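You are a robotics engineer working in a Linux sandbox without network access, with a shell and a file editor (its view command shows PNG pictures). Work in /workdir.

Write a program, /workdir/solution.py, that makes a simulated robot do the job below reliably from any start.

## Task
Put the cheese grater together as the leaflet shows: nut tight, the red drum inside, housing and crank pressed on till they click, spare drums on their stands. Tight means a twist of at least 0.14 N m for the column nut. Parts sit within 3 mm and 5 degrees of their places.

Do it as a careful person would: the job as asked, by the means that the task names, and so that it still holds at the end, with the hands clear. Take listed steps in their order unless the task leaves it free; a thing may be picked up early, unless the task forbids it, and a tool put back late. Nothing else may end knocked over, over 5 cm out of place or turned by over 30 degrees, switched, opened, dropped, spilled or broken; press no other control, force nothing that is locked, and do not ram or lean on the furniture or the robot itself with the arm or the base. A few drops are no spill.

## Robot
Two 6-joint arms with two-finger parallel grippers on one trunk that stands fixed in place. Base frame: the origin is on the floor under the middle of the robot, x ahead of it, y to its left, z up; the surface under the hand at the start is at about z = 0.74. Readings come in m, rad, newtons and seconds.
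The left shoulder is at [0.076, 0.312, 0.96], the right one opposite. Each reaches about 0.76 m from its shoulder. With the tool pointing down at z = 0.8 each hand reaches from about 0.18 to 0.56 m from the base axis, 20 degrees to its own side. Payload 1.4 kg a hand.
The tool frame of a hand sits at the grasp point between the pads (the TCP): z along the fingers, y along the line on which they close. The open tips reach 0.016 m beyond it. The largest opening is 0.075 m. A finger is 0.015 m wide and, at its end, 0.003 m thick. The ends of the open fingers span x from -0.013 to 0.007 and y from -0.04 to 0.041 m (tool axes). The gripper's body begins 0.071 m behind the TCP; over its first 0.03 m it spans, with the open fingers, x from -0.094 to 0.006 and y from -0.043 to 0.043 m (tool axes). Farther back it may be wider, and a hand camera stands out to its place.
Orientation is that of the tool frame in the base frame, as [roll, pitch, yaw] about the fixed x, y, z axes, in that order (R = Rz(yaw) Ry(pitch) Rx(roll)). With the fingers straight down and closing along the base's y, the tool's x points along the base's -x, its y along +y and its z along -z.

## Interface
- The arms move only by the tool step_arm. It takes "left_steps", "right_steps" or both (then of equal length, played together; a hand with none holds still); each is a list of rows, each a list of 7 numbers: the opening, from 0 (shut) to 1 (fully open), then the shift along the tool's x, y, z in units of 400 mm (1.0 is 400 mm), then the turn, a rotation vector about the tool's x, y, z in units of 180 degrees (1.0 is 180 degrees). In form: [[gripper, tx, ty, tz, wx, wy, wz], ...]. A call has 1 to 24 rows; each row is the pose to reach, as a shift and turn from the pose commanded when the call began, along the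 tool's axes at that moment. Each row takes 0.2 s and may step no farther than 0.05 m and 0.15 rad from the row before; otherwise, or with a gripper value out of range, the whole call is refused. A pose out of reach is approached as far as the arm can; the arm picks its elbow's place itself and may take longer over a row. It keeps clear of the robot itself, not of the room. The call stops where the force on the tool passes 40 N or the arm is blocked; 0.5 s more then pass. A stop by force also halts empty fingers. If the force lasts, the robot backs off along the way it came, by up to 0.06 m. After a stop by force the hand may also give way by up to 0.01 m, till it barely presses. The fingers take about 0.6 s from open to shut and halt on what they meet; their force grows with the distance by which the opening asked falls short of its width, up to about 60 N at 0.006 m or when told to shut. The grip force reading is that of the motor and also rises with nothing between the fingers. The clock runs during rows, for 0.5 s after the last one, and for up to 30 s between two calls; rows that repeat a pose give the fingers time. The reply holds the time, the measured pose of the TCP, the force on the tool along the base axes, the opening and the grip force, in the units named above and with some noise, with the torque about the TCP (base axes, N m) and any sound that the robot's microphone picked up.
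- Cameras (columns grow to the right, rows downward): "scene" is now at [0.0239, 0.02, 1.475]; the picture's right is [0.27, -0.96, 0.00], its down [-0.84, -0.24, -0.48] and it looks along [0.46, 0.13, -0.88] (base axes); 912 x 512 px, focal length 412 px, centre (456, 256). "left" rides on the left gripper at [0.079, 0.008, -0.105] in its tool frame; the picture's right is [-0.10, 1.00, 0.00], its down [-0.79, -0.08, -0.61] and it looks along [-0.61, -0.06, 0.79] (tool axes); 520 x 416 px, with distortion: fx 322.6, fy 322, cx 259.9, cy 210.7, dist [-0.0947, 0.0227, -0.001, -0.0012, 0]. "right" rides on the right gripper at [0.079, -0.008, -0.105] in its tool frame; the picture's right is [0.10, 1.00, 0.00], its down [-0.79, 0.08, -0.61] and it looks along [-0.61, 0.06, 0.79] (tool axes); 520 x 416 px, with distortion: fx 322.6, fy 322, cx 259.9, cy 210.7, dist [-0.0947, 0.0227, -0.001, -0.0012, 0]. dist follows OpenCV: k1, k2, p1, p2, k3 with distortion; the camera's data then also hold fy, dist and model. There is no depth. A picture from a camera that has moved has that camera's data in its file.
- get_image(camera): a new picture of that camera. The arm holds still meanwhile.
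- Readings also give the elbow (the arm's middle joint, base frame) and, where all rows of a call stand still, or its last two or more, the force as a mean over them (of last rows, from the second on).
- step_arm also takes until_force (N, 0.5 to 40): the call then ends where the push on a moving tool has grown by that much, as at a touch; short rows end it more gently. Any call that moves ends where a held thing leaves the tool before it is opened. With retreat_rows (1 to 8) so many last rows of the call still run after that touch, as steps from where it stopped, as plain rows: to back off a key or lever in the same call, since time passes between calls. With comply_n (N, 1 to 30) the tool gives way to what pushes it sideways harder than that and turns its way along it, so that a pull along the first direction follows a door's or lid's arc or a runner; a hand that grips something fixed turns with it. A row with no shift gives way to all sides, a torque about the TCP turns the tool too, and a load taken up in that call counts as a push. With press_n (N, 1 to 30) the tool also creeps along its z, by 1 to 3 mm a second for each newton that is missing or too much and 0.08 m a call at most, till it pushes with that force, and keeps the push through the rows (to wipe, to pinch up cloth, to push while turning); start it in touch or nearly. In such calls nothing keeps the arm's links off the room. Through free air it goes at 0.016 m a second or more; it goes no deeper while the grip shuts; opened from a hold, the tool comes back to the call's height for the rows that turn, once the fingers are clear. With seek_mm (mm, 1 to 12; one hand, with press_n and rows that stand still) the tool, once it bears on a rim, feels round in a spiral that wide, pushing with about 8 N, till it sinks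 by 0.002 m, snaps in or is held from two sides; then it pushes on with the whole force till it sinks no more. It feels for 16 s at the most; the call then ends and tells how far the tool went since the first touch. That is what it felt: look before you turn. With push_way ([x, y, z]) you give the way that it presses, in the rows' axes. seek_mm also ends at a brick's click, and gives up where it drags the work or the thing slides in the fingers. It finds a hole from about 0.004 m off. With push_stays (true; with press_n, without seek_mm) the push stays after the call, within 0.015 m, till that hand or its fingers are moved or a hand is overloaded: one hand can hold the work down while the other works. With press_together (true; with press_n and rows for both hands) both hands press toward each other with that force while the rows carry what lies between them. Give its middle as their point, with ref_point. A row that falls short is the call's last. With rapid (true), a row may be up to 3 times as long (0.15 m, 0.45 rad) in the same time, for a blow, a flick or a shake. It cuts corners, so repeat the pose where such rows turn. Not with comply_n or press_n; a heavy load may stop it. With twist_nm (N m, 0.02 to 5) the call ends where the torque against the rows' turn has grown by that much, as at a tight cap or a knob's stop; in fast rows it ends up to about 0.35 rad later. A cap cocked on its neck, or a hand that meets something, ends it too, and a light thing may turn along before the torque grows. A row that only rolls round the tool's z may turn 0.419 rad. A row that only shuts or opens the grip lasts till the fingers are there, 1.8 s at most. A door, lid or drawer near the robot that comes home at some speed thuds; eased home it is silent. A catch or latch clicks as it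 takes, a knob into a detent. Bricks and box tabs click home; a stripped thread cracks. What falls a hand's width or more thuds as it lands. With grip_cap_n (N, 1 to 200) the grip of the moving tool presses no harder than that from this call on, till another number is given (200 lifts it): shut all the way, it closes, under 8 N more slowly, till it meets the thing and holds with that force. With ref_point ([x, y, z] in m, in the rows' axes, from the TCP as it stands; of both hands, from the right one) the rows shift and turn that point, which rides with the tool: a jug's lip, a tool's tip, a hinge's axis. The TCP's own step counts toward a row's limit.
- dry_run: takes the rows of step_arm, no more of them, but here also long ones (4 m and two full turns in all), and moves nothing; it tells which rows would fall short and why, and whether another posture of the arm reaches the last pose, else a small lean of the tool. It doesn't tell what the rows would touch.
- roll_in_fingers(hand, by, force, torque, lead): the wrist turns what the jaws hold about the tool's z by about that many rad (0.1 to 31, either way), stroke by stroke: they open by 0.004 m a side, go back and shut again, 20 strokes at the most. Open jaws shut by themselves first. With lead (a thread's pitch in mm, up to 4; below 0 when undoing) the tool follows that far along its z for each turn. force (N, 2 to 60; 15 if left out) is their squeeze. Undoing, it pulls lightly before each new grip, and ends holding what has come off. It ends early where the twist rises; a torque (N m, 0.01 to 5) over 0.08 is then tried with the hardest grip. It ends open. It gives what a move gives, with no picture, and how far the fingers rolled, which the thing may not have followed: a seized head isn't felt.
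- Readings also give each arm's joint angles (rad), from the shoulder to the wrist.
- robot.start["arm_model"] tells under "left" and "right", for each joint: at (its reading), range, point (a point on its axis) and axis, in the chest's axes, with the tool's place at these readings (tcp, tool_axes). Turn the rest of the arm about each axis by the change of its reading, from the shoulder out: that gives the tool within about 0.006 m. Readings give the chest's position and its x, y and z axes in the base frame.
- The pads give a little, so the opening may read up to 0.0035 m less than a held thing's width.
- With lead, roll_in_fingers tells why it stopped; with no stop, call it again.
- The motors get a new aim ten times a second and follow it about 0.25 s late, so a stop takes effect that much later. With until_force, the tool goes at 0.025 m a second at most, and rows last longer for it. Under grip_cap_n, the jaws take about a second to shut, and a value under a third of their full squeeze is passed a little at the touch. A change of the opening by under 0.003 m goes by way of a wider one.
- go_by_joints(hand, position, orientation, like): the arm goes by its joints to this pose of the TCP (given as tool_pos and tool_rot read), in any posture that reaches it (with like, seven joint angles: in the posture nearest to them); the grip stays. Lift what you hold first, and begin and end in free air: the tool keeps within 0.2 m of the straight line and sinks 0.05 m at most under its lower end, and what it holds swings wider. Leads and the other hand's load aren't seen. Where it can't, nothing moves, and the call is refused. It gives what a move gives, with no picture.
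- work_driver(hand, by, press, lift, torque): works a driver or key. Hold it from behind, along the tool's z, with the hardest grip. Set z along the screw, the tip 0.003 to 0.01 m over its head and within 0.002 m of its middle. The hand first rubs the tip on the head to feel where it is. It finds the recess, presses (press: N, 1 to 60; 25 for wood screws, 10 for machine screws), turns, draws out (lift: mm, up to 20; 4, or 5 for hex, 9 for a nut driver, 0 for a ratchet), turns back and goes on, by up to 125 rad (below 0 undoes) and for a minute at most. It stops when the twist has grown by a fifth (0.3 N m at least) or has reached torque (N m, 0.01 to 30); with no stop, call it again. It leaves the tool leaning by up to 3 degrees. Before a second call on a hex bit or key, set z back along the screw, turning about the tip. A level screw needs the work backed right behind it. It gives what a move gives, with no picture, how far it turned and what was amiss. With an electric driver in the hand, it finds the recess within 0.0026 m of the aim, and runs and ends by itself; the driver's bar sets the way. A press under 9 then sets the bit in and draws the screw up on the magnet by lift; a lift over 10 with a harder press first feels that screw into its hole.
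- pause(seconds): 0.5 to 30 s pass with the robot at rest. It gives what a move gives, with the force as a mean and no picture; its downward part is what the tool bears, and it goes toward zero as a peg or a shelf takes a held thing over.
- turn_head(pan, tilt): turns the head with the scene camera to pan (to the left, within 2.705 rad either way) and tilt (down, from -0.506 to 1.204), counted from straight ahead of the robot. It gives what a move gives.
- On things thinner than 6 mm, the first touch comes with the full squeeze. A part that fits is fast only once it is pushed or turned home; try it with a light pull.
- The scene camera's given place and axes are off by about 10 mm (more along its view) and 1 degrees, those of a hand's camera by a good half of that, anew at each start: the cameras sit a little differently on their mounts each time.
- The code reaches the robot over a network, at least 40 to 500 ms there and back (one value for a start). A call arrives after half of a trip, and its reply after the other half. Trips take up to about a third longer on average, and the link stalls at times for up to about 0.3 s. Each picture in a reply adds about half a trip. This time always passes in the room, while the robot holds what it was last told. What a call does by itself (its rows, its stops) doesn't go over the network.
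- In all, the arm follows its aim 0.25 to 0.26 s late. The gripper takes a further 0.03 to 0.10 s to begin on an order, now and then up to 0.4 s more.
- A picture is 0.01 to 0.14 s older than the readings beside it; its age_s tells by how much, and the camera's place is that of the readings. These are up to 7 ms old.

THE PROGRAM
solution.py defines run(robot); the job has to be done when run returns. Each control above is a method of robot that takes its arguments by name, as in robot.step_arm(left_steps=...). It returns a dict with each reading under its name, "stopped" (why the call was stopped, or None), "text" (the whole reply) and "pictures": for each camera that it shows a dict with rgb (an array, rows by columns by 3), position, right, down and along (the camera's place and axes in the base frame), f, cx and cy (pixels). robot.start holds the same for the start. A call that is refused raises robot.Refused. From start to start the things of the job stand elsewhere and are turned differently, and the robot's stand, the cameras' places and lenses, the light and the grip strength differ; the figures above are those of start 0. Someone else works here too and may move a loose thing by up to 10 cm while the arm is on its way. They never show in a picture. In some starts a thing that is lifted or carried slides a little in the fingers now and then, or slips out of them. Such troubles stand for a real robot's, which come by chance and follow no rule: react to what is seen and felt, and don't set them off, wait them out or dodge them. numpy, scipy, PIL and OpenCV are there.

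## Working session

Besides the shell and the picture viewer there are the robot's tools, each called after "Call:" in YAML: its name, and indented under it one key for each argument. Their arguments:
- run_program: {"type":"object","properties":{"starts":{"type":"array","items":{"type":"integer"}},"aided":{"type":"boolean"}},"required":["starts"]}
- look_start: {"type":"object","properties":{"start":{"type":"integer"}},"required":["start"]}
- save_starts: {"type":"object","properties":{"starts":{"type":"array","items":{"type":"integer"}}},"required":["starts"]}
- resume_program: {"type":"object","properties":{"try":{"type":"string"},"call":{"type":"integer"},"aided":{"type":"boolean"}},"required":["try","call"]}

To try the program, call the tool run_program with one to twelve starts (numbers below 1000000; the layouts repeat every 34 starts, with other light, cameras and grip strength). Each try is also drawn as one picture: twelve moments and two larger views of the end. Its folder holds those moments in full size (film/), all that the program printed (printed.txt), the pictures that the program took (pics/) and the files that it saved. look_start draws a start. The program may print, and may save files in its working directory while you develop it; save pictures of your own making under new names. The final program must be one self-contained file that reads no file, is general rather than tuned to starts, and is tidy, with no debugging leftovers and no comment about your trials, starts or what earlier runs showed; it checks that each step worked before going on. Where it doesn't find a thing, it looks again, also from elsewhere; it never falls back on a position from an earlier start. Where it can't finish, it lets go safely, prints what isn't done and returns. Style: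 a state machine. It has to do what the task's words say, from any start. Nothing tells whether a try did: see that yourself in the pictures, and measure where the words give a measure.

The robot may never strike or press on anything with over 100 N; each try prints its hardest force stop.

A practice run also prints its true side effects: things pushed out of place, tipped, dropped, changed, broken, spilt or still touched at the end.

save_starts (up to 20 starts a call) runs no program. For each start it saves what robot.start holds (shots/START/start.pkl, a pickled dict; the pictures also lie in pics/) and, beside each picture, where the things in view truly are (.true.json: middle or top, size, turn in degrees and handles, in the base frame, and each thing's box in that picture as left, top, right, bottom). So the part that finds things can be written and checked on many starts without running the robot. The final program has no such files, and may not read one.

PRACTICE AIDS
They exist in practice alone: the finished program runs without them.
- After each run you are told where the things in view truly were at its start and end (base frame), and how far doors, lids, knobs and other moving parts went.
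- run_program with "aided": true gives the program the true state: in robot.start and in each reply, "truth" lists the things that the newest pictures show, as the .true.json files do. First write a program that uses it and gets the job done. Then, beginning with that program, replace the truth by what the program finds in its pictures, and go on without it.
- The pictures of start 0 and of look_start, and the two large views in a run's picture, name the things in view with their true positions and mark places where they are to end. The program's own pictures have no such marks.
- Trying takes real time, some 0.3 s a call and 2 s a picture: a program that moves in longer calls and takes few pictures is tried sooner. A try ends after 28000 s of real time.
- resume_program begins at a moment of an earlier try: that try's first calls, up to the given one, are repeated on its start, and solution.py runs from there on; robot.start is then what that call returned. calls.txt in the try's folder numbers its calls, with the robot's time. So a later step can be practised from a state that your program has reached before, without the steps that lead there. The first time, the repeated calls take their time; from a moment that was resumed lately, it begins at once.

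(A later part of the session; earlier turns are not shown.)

```bash
cd /workdir; wc -l src/*.py; cat src/h_world.py
```

```text
   189 src/a_math.py
   133 src/b_shape.py
   160 src/c_view.py
   163 src/d_kit.py
   167 src/e_belief.py
   134 src/f_track.py
    99 src/g_body.py
   333 src/h_world.py
   340 src/i_plan.py
   158 src/j_move.py
   105 src/k_eyes.py
   347 src/l_skill.py
   209 src/m_job.py
  2537 total


# ----------------------------------------------------------------------------
# The room as the cameras show it
# ----------------------------------------------------------------------------

SEARCH_ORDER = ["red drum", "green drum", "blue drum", "pusher", "cup", "nut", "crank", "housing", "column", "chute"]
SLIDE = spread(np.array([1, 1, 0]), np.array([0, 0, 0.4]))
SHOVE = spread(np.array([8, 8, 0]), np.array([0, 0, 6]))


class Thing(Frame):
    """A part or a fixture. It is known once found, and seated once it has been fitted."""

    def __init__(self, belief, name, kind, colour=PALE):
        super().__init__(belief, None, np.eye(4), spread(0, 0))
        self.name, self.kind, self.colour = name, kind, colour
        self.known = self.seated = False

    @property
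    def middle(self):
        return apply(self.T, self.kind.mesh.middle)


class World:
    """Finds things in pictures and keeps their poses, and the arms' errors, up to date."""

    HAND_ROWS, CLARITY = 336, 0.42

    def __init__(self, start):
        self.belief = Belief()
        self.arms = [Arm(self.belief, hand, start) for hand in HANDS]
        self.head = Camera(self.belief, "scene", None, np.eye(4), spread(0, 0))
        self.base, self.board = Thing(self.belief, "base", BASE, GREY), Thing(self.belief, "board", BOARD)
        self.leaflet = Thing(self.belief, "leaflet", LEAFLET)
        self.table = np.array([[0.12, -0.85], [0.9, 0.85]])
        self.clutter = np.zeros((0, 2))
        self.shaft_turn = 0.0
        self.parts = {name: Thing(self.belief, name, step.kind, step.colour) for name, step in KIT.items()}

    @property
    def things(self):
        return [t for t in (self.base, self.board, self.leaflet, *self.parts.values()) if t.known]

    @property
    def loose(self):
        return [self.parts[name] for name in SEARCH_ORDER if self.parts[name].parent is None]

    def other(self, arm):
        return self.arms[1 - self.arms.index(arm)]

    def support(self, part):
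        return self.parts.get(KIT[part.name].support, self.base)

    def seat(self, part):
        """Where a part belongs, in the axes of its support."""
        step = KIT[part.name]
        return inv(KIT[step.support].seat) @ step.seat if step.support in KIT else step.seat

    def home(self, part):
        return self.support(part).T @ self.seat(part)

    def way(self, part):
        return self.base.T[:3, :3] @ KIT[part.name].way

    def nearest_home(self, part):
        """Of the poses in which a part is at its place, the one that is nearest to it."""
        D, fold = inv(self.home(part)) @ part.T, 0 if part.kind is CRANK else part.kind.fold
        roll = np.arctan2(D[1, 0] - D[0, 1], D[0, 0] + D[1, 1])
        return self.home(part) @ pose(R=rot(EZ * (roll - wrap(fold * roll) / fold if fold else roll)))

    def misfit(self, part):
        """By how many mm and degrees a part is off its place."""
        T = self.nearest_home(part)
        return norm(apply(T, part.kind.mesh.middle) - part.middle) / MM, norm(gap(T, part.T)[3:]) / DEG

    def short(self, part):
        """How far a part has yet to go along its way."""
        return gap(part.T, self.home(part))[:3] @ self.way(part)

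    def engaged(self, part):
        """Whether a part has entered its seat."""
        d = gap(part.T, self.nearest_home(part))
        entered = -0.012 < self.short(part) < KIT[part.name].stroke - 2 * MM
        return entered and norm(np.cross(d[:3], self.way(part))) < 5 * MM and norm(d[3:]) < 10 * DEG

    def fix(self, part):
        """From now on a part rides on its support, whose seat places it better than a picture does."""
        support = self.support(part)
        part.put(support, inv(support.T) @ self.nearest_home(part), spread(0.8, 0.5))
        part.seated = True

    def bare(self, pts):
        """How far points on the board are from its blocks and cradles."""
        return cKDTree(self.clutter).query(pts[:, :2])[0] if len(self.clutter) else np.ones(len(pts))

    def aim_head(self, picture):
        axes = np.column_stack([picture["right"], picture["down"], picture["along"]])
        self.head.local = pose(picture["position"], Rotation.from_matrix(axes).as_matrix())
        self.head.loosen(spread(np.array([7, 7, 14]), 0.8), self.head.T)

    def view(self, camera, picture):
        return View.of(picture, camera, None if camera is self.head else self.HAND_ROWS)

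    def screens(self, camera, thing=None):
        """The meshes that may hide a thing from a camera, in that camera's axes."""
        meshes = [(t.kind.mesh, shifted(t.T, -3 * MM * EZ * (t is self.board))) for t in self.things
                  if t is not thing and t.colour != CLEAR]
        meshes += [pair for arm in self.arms for pair in arm.meshes(arm.camera is camera)]
        back = inv(camera.T)
        return [(mesh, back @ T) for mesh, T in meshes + [(DECK.mesh, np.eye(4))]]

    def floor(self, pts):
        """Height of what lies under some points."""
        layers = [t.kind.solids[0].beside(apply(inv(t.T), pts)) < 0 for t in (self.board, self.base)]
        return TABLE + 12 * MM * np.sum(layers, 0)

    def ground(self, thing, p):
        """How the ground may bear a thing near a point: pairs of a tilt and the height of its lowest point."""
        if thing.name not in KIT:
            return [(np.eye(3), TABLE + 14 * MM * (thing is self.base))]
        ring = np.array([rot(EZ * k * np.pi / 12) @ EX for k in range(24)])
        heights = self.floor(p + thing.kind.mesh.radius * ring)
        downhill = (heights.mean() - heights) @ ring
        propped = (rot(16 * DEG * np.cross(EZ, unit(downhill))), heights.min())
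        return [(np.eye(3), height) for height in np.unique(heights)] + [propped] * (norm(downhill) > MM)

    def off_ground(self, thing, T):
        """How far, from 0 to 1, a part in some pose would reach into the ground or float above it."""
        if thing.name not in KIT:
            return 0.0
        pts = apply(T, thing.kind.mesh.vertices)
        slabs = [(t.kind.solids[0], t.T) for t in (self.board, self.base)]
        gaps = [pts[:, 2] - TABLE] + [slab.distance(apply(inv(A @ slab.T), pts)) for slab, A in slabs]
        return ramp(abs(np.min(gaps)), 3 * MM, 10 * MM)

    def fit(self, view, thing, mover, slack):
        A, J = thing.seen_from(view.camera)
        J = np.vstack([J, self.belief.rows(view.camera.lens.slot)])
        doubt = self.belief.doubt(J) + J[:, mover.slot] @ slack @ J[:, mover.slot].T
        return Fit(view, thing.kind, A, doubt, self.screens(view.camera, thing)), J

    def likeness(self, view, colour):
        """How much each pixel looks like a colour, from 0 to 1."""
        light, red, yellow = view.colours()
        if colour not in (PALE, CLEAR, DARK):
            return np.exp(-0.5 * (((red - colour[0]) / colour[2]) ** 2 + ((yellow - colour[1]) / colour[3]) ** 2))
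        plain = ramp(red, -0.4, -0.3) * ramp(np.abs(yellow - 1.8 * red), 0.4, 0.25)
        if colour == DARK:
            return plain * ramp(light, -0.45, -0.85) * ramp(red, 0.12, 0.02)
        if colour == PALE:
            return plain * ramp(red, -0.02, -0.08) * ramp(light, -1.3, -0.8)
        return plain * ramp(red + 0.08 * self.over_board(view, 0.012), 0.065, 0.03) * ramp(red, -0.18, -0.12)

    def over_board(self, view, margin):
        back = inv(self.board.T)
        return view.mask(TABLE + 0.02, lambda p: BOARD.solids[0].beside(apply(back, p)) < margin).astype(np.float32)

    def painted(self, view, thing, fit):
        """How much of a fitted shape has the thing's colour."""
        if thing.colour in (PALE, CLEAR, GREY):
            return 1.0
        uv = paint_pixels(view, thing.kind, fit.A, fit.screens)
        return float(sample(self.likeness(view, thing.colour), uv).mean()) if len(uv) > 5 else 1.0

    def track(self, view, thing, motions=(), about=None, mover=None):
        """Learns from a thing where it is expected, or where one of some unseen motions has taken it.

        The motions are its own, or those of a mover that it rides on.
        True: seen; False: not there; None: out of sight.
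        """
        mover = mover or thing
        slacks = [spread(0, 0)] + [mover.slack(motion, about) for motion in motions]
        fits = [self.fit(view, thing, mover, slack) for slack in slacks]
        paints = [self.painted(view, thing, fit) for fit, _ in fits]
        best = np.argmax([fit.quality * (1 + 0.5 * paints[k]) - 0.075 * k for k, (fit, _) in enumerate(fits)])
        fit, J = fits[best]
        if not fit.visible or (fit.contour.share < 0.3 and fit.contour.count < 120):
            return None
        if fit.quality < self.CLARITY + 0.18 * (paints[best] < 0.15) or fit.surprise() > 40:
            return False
        before = view.camera.lens.error
        self.belief.cov[mover.slot, mover.slot] += slacks[best]
        self.belief.learn(J, *fit.evidence())
        change = view.camera.lens.error - before
        view.focal, view.centre = view.focal + change[0], view.centre + change[1:]
        return True

    def track_base(self, view):
        """Follows the base, which slides when pushed, by its own edges or else by its column's."""
        base, column, slides = self.base, self.parts["column"], [9 * SLIDE, 120 * SLIDE]
        seen = self.track(view, base, slides, base.T)
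        if not seen and column.seated:
            seen = self.track(view, column, slides, base.T, base) or seen
        return seen

    def shaft_vote(self, view):
        """What a view tells of the red drum's hexagon: a complex number whose angle is six times its turn."""
        drum = self.parts["red drum"]
        T = inv(view.T) @ pose(drum.T[:3, 3], frame_z(drum.T[:3, 2], self.home(drum)[:3, 0]))
        turns, screens = np.arange(12) * np.pi / 36, self.screens(view.camera, drum)
        fits = [Fit(view, SHAFT, T @ pose(R=rot(EZ * turn)), spread(0.6, 0), screens) for turn in turns]
        return np.mean([fit.quality for fit in fits] * np.exp(6j * turns))

    def follow_crank(self, view):
        """Once on its shaft, the crank swings down by its own weight; this finds how far it has got."""
        crank = self.parts["crank"]
        fall = np.arctan2(-crank.T[2, 1], -crank.T[2, 0])
        if abs(fall) < 10 * DEG or not self.engaged(crank) or any(arm.load is crank for arm in self.arms):
            return
        A, screens = inv(view.T) @ crank.T, self.screens(view.camera, crank)
        doubt = both(A) @ spread(1.5, np.array([1, 1, 5])) @ both(A).T
        rolls = [pose(R=rot(EZ * roll)) for roll in np.sign(fall) * np.arange(0, abs(fall) + 0.4, 0.2)]
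        fits = [Fit(view, CRANK, A @ roll, doubt, screens) for roll in rolls]
        crank.local = crank.local @ rolls[np.argmax([max(fit.quality - 0.35, 0) * fit.contour.count for fit in fits])]
        crank.loosen(spread(0, 5 * EZ), crank.T)

    def balance(self, view):
        """Takes the board's wood as this camera's reference for colours."""
        grid = np.stack(np.meshgrid(np.linspace(-0.41, 0.41, 50), np.linspace(-0.15, 0.14, 20), 0.012), -1)
        pts = apply(inv(view.T) @ self.board.T, grid.reshape(-1, 3))
        pts = pts[view.shows(view.project(pts)) & (pts[:, 2] > 0)]
        for mesh, T in self.screens(view.camera, self.board):
            pts = pts[~mesh.hides(T, pts)]
        if len(pts) > 60:
            view.camera.cast = np.median(sample(view.tone, view.project(pts)), 0)

    def open_ground(self, view, thing, near=None, reach=0.0):
        """Mask of the pixels in which a thing that lies on the table could show."""
        low, high = self.table.copy()
        if self.board.known:
            (low if thing is self.leaflet else high)[0] = self.board.T[0, 3] + (0.15 if thing is self.leaflet else 0.25)
        mask = view.mask(TABLE + 0.03, lambda p: ((p[..., :2] > low - 0.02) & (p[..., :2] < high)).all(-1))
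        if near is not None:
            mask &= view.mask(near[2], lambda p: np.linalg.norm(p - near, axis=2) < reach + 1.5 * thing.kind.mesh.radius)
        for mesh, T in self.screens(view.camera, thing):
            if mesh is not BOARD.mesh and (mesh is not BASE.mesh or thing.colour == PALE):
                corners = apply(T, mesh.vertices)[mesh.triangles]
                for triangle in np.round(view.project(corners[corners[..., 2].min(1) > 0.01])).astype(np.int32):
                    cv2.fillConvexPoly(mask, triangle, 0)
        return mask

    def sightings(self, view, thing, near=None, reach=0.0):
        """Scored poses of a thing lying on the table, from patches of its colour and from its outline."""
        kind = thing.kind
        far = norm(near - view.T[:3, 3]) if near is not None else 1.2 * (view.T[2, 3] - TABLE)
        radius = kind.mesh.radius * view.focal[0] / far
        n = int(np.clip(round(radius / 28), 1, 4))
        view, radius = view.shrunk(n), radius / n
        like = self.likeness(view, thing.colour) * self.open_ground(view, thing, near, reach)
        if thing.name in KIT and near is None:
            like = like * (0.4 + 0.6 * self.over_board(view, 0.08))
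        patches = cv2.GaussianBlur(like, (0, 0), 0.35 * radius) - 0.8 * cv2.GaussianBlur(like, (0, 0), radius)
        peaks, weakest = [] if near is None else [view.pixel(near)], max(0.04, 0.25 * patches.max())
        while len(peaks) < 5 and patches.max() > weakest and (near is None or reach):
            peaks.append(np.array(cv2.minMaxLoc(patches)[3]))
            cv2.circle(patches, peaks[-1].tolist(), int(0.9 * radius), 0, -1)
        screens, back, found = self.screens(view.camera, thing), inv(view.T), []
        shifts = square(int(0.75 * radius) + 2, 2)
        ways = [R for R in kind.ways_to_lie() if thing is not self.leaflet or R[0, 1] > 0.6]
        for peak in peaks:
            for (tilt, floor), R in product(self.ground(thing, view.on_plane(peak, TABLE + 0.03)), ways):
                R = tilt @ R
                height = apply(kind.laid(R, EZ, floor), kind.mesh.middle)[2]
                A = back @ kind.laid(R, view.on_plane(peak, height), floor)
                contour, paint = Contour(view, kind, A, screens, 70), paint_pixels(view, kind, A, screens)[:60]
                if contour.count >= 8 and len(paint) >= 5:
                    score = view.match(*contour.pixels(A), shifts) + 0.5 * sample(like, paint + shifts[:, None]).mean(1)
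                    T = kind.laid(R, view.on_plane(peak + shifts[score.argmax()], height), floor)
                    found.append((score.max() * min(1, 0.6 + 0.6 * contour.share) - 0.1 * self.off_ground(thing, T), T))
        return sorted(found, key=lambda pair: -pair[0]), view, like

    def resting_doubt(self, thing, T):
        """How freely a thing may lie, about its middle: on the base or near a step it may be propped up."""
        ground = self.ground(thing, apply(T, thing.kind.mesh.middle))
        if len(ground) > 1 or ground[0][1] > TABLE + 0.02:
            return spread(np.array([7, 7, 6]), np.array([10, 10, 7]))
        slack = 2.0 if thing.name in KIT else 0.0
        return spread(np.array([6, 6, slack]), np.array([slack, slack, 6]))

    def find(self, view, thing, near=None, reach=0.0):
        """Searches a picture for a thing that lies on the table, anywhere or near a point."""
        found, small, like = self.sightings(view, thing, near, reach)
        screens, best = self.screens(view.camera, thing), (self.CLARITY + 0.2, None)
        for T in [T for _, T in found[:8]] + [thing.T] * thing.known:
            middle = apply(T, thing.kind.mesh.middle)
            to_camera = both(view.T).T @ carry(T[:3, 3] - middle)
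            doubt = to_camera @ self.resting_doubt(thing, T) @ to_camera.T
            fit = Fit(view, thing.kind, inv(view.T) @ T, doubt, screens)
            paint = paint_pixels(small, thing.kind, fit.A, screens)
            if fit.visible and len(paint) >= 5 and fit.quality > self.CLARITY:
                score = (fit.quality + 0.6 * sample(like, paint).mean()) * min(1, 0.6 + 0.6 * fit.contour.share)
                T = view.T @ fit.A
                usual = T[2, :3] @ thing.kind.rests[0][2] > 0.9
                best = max(best, (score + 0.04 * usual - 0.1 * self.off_ground(thing, T), T), key=lambda pair: pair[0])
        thing.score = best[0]
        if best[1] is None:
            return False
        thing.put(view.camera, inv(view.T) @ best[1], spread(0, 0))
        thing.ride_on(None)
        self.set_down(thing)
        thing.known = True
        self.track(view, thing)
        return True

    def set_down(self, thing):
        thing.loosen(self.resting_doubt(thing, thing.T), pose(thing.middle))

    def find_table(self, view):
        """Finds the corners of the reddish table top around the board."""
        light, red, yellow = view.colours()
        board = self.over_board(view, 0.02).astype(np.uint8)
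        wood = ((red > 0.11) & (red < 0.35) & (yellow > 0.1) & (light > -0.55)).astype(np.uint8)
        labels = cv2.connectedComponents(cv2.morphologyEx(wood | board, cv2.MORPH_OPEN, np.ones((7, 7))))[1]
        top = view.on_plane(np.argwhere(labels == np.median(labels[board > 0]))[::20, ::-1], TABLE)
        self.table = np.percentile(top[:, :2], [0.2, 99.8], axis=0)

    def find_base(self, view):
        """Finds the base, which fixes the room's level, then the board under it and the leaflet."""
        rows = view.tone[view.size[1] // 4:3 * view.size[1] // 4].reshape(-1, 3)
        view.camera.cast = np.array([np.percentile(rows[:, 0], 85), 0.27, 0.49])
        if not self.find(view, self.base):
            return False
        level = frame_z(EZ, self.base.T[:3, 0])
        self.base.put(None, BASE.laid(level, self.base.middle, TABLE + 14 * MM), spread(30 * (EX + EY), 5 * EZ))
        self.board.put(self.base, pose([0, -0.055, -0.012]), spread(4 * (EX + EY), 0.3 * EZ))
        self.base.known = self.board.known = bool(self.track(view, self.base) and self.track(view, self.board))
        if self.base.known:
            self.board.ride_on(None)
            self.balance(view)
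            self.find_table(view)
            self.find(view, self.leaflet)
        return self.base.known
```

```bash
cd /workdir; cat src/m_job.py src/k_eyes.py
```

```text
# ----------------------------------------------------------------------------
# The job
# ----------------------------------------------------------------------------

class Job:
    """The state machine. Each state is a method that returns the next one, or None at the end."""

    MOST_MISHAPS, MOST_REVIEWS = 7, 3

    def __init__(self, robot):
        self.world = World(robot.start)
        self.planner = Planner(self.world)
        self.driver = Driver(robot, self.world, self.planner)
        self.eyes = Eyes(robot, self.world, self.planner, self.driver)
        self.fitter = Fitter(self.world, self.planner, self.driver, self.eyes)
        self.part = self.transfer = self.joint = None
        self.mishaps = self.reviews = 0
        self.shunned, self.tight = [], False

    def step(self, state):
        try:
            return state()
        except (Mishap, np.linalg.LinAlgError) as mishap:
            return self.retry(self.recover, mishap)

    def retry(self, state, trouble):
        print(f"Trouble: {trouble}.")
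        self.mishaps += 1
        return state if self.mishaps <= self.MOST_MISHAPS else self.finish

    def survey(self):
        """Finds the base and the parts with the head's camera."""
        self.driver.park()
        for pan, tilt in ((0.0, 1.1), (0.25, 0.95), (-0.25, 0.95), (0.0, 1.2)):
            self.eyes.turn_head(pan, tilt)
            view = self.eyes.look(self.world.head)
            if self.world.find_base(view):
                self.eyes.take_stock(view)
                return self.calibrate
        raise Mishap("the base is nowhere to be seen")

    def calibrate(self):
        world = self.world
        for arm in world.arms:
            self.driver.rest(world.other(arm))
            self.eyes.calibrate(arm)
        self.eyes.sweep(world.loose)
        world.clutter = np.array([world.parts[name].middle[:2] for name in ("red drum", "crank")])
        return self.choose

    def choose(self):
        """Takes up the leaflet's next step."""
        self.part = next((part for part in self.world.parts.values() if not part.seated), None)
        self.mishaps, self.shunned, self.driver.latched = 0, [], False
        if self.part is None:
            return self.review
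        return self.inspect if self.part.known and self.eyes.all_in_place() else self.search

    def search(self):
        part = self.part
        self.eyes.take_stock(self.eyes.overview())
        self.eyes.sweep([part], [np.r_[part.middle[:2], TABLE + 0.03]] * (self.transfer is not None))
        if not part.known:
            raise Mishap(f"the {part.name} is nowhere to be seen")
        return self.inspect

    def inspect(self):
        """Sees from close by how the part lies."""
        world, part = self.world, self.part
        if part.kind is CRANK:
            self.eyes.read_shaft()
        view = self.eyes.look_at(self.eyes.nearer_arm(part.middle), part.middle, 0.14 + 1.6 * part.kind.mesh.radius,
                                 lambda sight: 4 * np.abs(sight[:, 2] + 0.78), [part])
        if view is not None and not (world.find(view, part, part.middle) or world.find(view, part, part.middle, 0.12)):
            part.known = False
            raise Mishap(f"the {part.name} is not where it was")
        return self.plan

    def plan(self):
        self.transfer = self.planner.transfer(self.part, self.shunned)
        if self.transfer is None or len(self.shunned) > 2 * self.MOST_MISHAPS:
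            raise Mishap(f"no hand can take the {self.part.name} to its place")
        return self.pick

    def pick(self):
        self.driver.rest(self.world.other(self.transfer.arm))
        if not self.fitter.approach(self.part, self.transfer):
            raise Mishap(f"the {self.part.name} is not where it was")
        self.shunned.append((self.transfer.arm, self.transfer.family))
        self.fitter.grasp(self.part, self.transfer)
        return self.carry

    def carry(self):
        """Takes the part to its seat, or to a stopover from which it can be taken there."""
        world, part, arm, target = self.world, self.part, self.transfer.arm, self.transfer.target
        joint = CrankJoint if part.kind is CRANK else Joint
        if world.engaged(part):
            self.joint = joint(self.fitter, arm, world.nearest_home(part))
            return self.fit
        self.fitter.lift(arm)
        for _ in range(2 * target.seat):
            goal = self.planner.placing(arm, self.planner.seats(part))
            if goal is not None:
                self.joint = joint(self.fitter, arm, shifted(goal, KIT[part.name].short * world.way(part)))
                if self.joint.bring():
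                    return self.fit
        self.joint = None
        self.fitter.set_down(arm, None if target.seat else target)
        return self.inspect

    def fit(self):
        self.joint.fit()
        self.joint = None
        return self.last_touch(self.verify)

    def last_touch(self, otherwise):
        """The state that takes the part home once the hand has let go of it, if it needs one."""
        return {"nut": self.tighten, "red drum": self.push_home}.get(self.part.name, otherwise)

    def tighten(self):
        wrench = Wrench(self.fitter, self.part)
        wrench.tighten()
        self.tight = True
        self.fitter.back_off(wrench.arm)
        return self.verify

    def push_home(self):
        prop = Prop(self.fitter, self.world.arms[0])
        prop.bring()
        prop.push(Prop.LIGHT + min(self.mishaps, 3))
        prop.leave()
        self.part.local = self.world.nearest_home(self.part)
        self.part.loosen(spread(np.array([0.5, 0.5, 2]), 0.5), self.part.T)
        return self.verify

    def is_home(self):
        step, (shift, turn) = KIT[self.part.name], self.world.misfit(self.part)
        if self.part.kind is NUT:
            return self.tight and shift < 2.6 and self.world.short(self.part) < Wrench.PROUD
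        return shift < 2.6 and turn < (2.5 if step.rub else 4) and (self.driver.latched or not step.catch)

    def verify(self):
        """Looks, from several sides if need be, whether the part is at its place."""
        world, part, arm, seen = self.world, self.part, self.transfer.arm, False
        for attempt in range(3):
            view = self.eyes.look_again(arm, part) if attempt else self.eyes.look(arm.camera)
            if view is not None and world.track(view, part, [spread(3, 3), spread(8, 8)], pose(part.middle)):
                seen = True
                if self.is_home():
                    world.fix(part)
                    return self.choose
        if not seen:
            part.known = False
            raise Mishap(f"the {part.name} is not seen at its place")
        nearly = world.engaged(part) and world.misfit(part)[0] < 20
        return self.retry(self.last_touch(self.plan) if nearly else self.plan, f"the {part.name} is not home")

    def review(self):
        """Clears the hands away and checks that the parts which merely stand there still do."""
        world, view = self.world, self.eyes.overview()
        self.reviews += 1
        for part in (world.parts[name] for name in ("green drum", "blue drum", "pusher", "cup")):
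            if self.reviews < self.MOST_REVIEWS and world.track(view, part, [spread(2, 1)], pose(part.middle)) is False:
                self.part, part.seated = part, False
                part.ride_on(None)
                return self.verify
        return self.finish

    def free_hands(self):
        """A part that is held is left in its seat if it has entered that, and else put down."""
        joint, self.joint = self.joint, None
        for arm in sorted(self.world.arms, key=lambda arm: arm.load is None):
            if arm.load is not None:
                self.driver.grip(arm, 0.0)
            if arm.holding and not (joint and joint.entered()):
                if joint and joint.near():
                    joint.withdraw()
                self.fitter.set_down(arm)
            elif arm.load is not None or arm.opening == 0 or self.planner.hemmed_in(arm):
                self.fitter.let_go(arm)

    def recover(self):
        world, part = self.world, self.part
        self.free_hands()
        if part is None:
            return self.calibrate if world.base.known else self.survey
        if self.eyes.base_lost:
            self.eyes.overview()
        if part.known and world.misfit(part)[0] < KIT[part.name].stroke / MM + 8:
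            return self.verify
        return self.search

    def finish(self):
        for step in (self.free_hands, self.driver.park):
            try:
                step()
            except Mishap as mishap:
                print(f"Trouble: {mishap}.")
        missing = [part.name for part in self.world.parts.values() if not part.seated]
        print("Not done: " + ", ".join(missing) + "." if missing else "The grater is assembled.")


def run(robot):
    job = Job(robot)
    state = job.survey
    while state is not None:
        state = job.step(state)


# ----------------------------------------------------------------------------
# Looking
# ----------------------------------------------------------------------------

class Eyes:
    """Takes pictures, moving the head or a hand to do so, and learns from them."""

    def __init__(self, robot, world, planner, driver):
        self.robot, self.world, self.planner, self.driver = robot, world, planner, driver
        self.head_moved, self.base_lost = True, False

    def turn_head(self, pan, tilt):
        self.driver.call("turn_head", pan=pan, tilt=tilt)
        self.head_moved = True

    def look(self, camera):
        """A new view, with the camera placed by the fixed things in it."""
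        world = self.world
        picture = self.robot.get_image(camera=camera.name)["pictures"][camera.name]
        if camera is world.head and self.head_moved:
            world.aim_head(picture)
            self.head_moved = False
        view = world.view(camera, picture)
        if world.base.known:
            self.base_lost = world.track_base(view) is False
            world.track(view, world.board)
            world.balance(view)
            world.follow_crank(view)
            for part in world.parts.values():
                if part.seated:
                    world.track(view, part)
        return view

    def overview(self):
        """Clears the arms away and looks with the head, finding the base anew if it has been moved."""
        world = self.world
        self.driver.park()
        view = self.look(world.head)
        if self.base_lost:
            world.find(view, world.base, world.base.middle, 0.12)
        return view

    def look_at(self, arm, point, far=0.2, prefer=None, subject=()):
        """Takes an arm's camera to where it sees a point, and looks; None if there is no such place."""
        for q in self.planner.viewpoints(arm, point, far, prefer, subject)[:4]:
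            if self.planner.path(arm, q, OPEN) is not None:
                self.driver.travel(arm, q, OPEN)
                return self.look(arm.camera)
        return None

    def look_again(self, arm, part):
        """Looks at a part from another side than the arm's camera is on."""
        last = unit(part.middle - arm.camera.T[:3, 3])
        return self.look_at(arm, part.middle, 0.2, lambda sight: 6 * np.abs(sight @ last - 0.5), [part, self.world.support(part)])

    def all_in_place(self):
        """Whether the head sees the base and the loose parts, as far as they are in sight, where they were."""
        world, view = self.world, self.look(self.world.head)
        return all([world.track(view, thing) is not False for thing in (world.base, *world.loose) if thing.known])

    def take_stock(self, view):
        """Checks the loose parts in a view, and searches it for those that are not where they were."""
        world = self.world
        for part in [part for part in world.loose if not part.known or world.track(view, part) is False]:
            if not (part.known and world.find(view, part, part.middle, 0.12)) and view.camera is world.head:
                part.known = False
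            if not part.known:
                world.find(view, part)

    def sweep(self, wanted, first=()):
        """Looks at some points, and then along the table, with the hands for as long as a wanted part is missing."""
        spots = [(x, -0.03, 0.03) for x in (0.15, 0.36, 0.0, -0.15, -0.36, -0.52, 0.52)]
        for point in [*first, *apply(self.world.board.T, spots)]:
            if all(part.known for part in wanted):
                return
            view = self.look_at(self.nearer_arm(point), point, 0.3, lambda sight: 4 * np.abs(sight[:, 2] + 0.85))
            if view is not None:
                self.take_stock(view)

    def read_shaft(self):
        """Looks at the red drum's shaft from two sides to see how its hexagon is turned."""
        world, votes = self.world, 0
        drum, (left, right) = world.parts["red drum"], world.arms
        self.driver.rest(left)
        for side in (-EZ, unit(EX - 0.5 * EZ)):
            wanted = unit(0.7 * side - drum.T[:3, 2])
            view = self.look_at(right, apply(drum.T, SHAFT.mesh.middle), 0.13,
                                lambda sight: 8 * np.linalg.norm(sight - wanted, axis=1), [drum, world.support(drum)])
            votes += 0 if view is None else world.shaft_vote(view)
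        world.shaft_turn = np.angle(votes) / 6

    def nearer_arm(self, point):
        """The arm that is nearer to a point; the other one makes way."""
        arm = min(self.world.arms, key=lambda arm: norm(arm.chain.points[0] - point))
        self.driver.rest(self.world.other(arm))
        return arm

    def calibrate(self, arm):
        """Looks at the base from several sides, which tells where the hand and its camera truly are."""
        base, inward = self.world.base, -np.sign(arm.chain.points[0, 1])
        for far, heading, dip in ((0.3, 40, 60), (0.22, 10, 40), (0.2, 85, 45), (0.18, 45, 75)):
            wanted = rot(EZ * inward * heading * DEG) @ rot(EY * dip * DEG) @ EX
            self.look_at(arm, base.middle, far, lambda sight: 6 * np.linalg.norm(sight - wanted, axis=1), [base])
```

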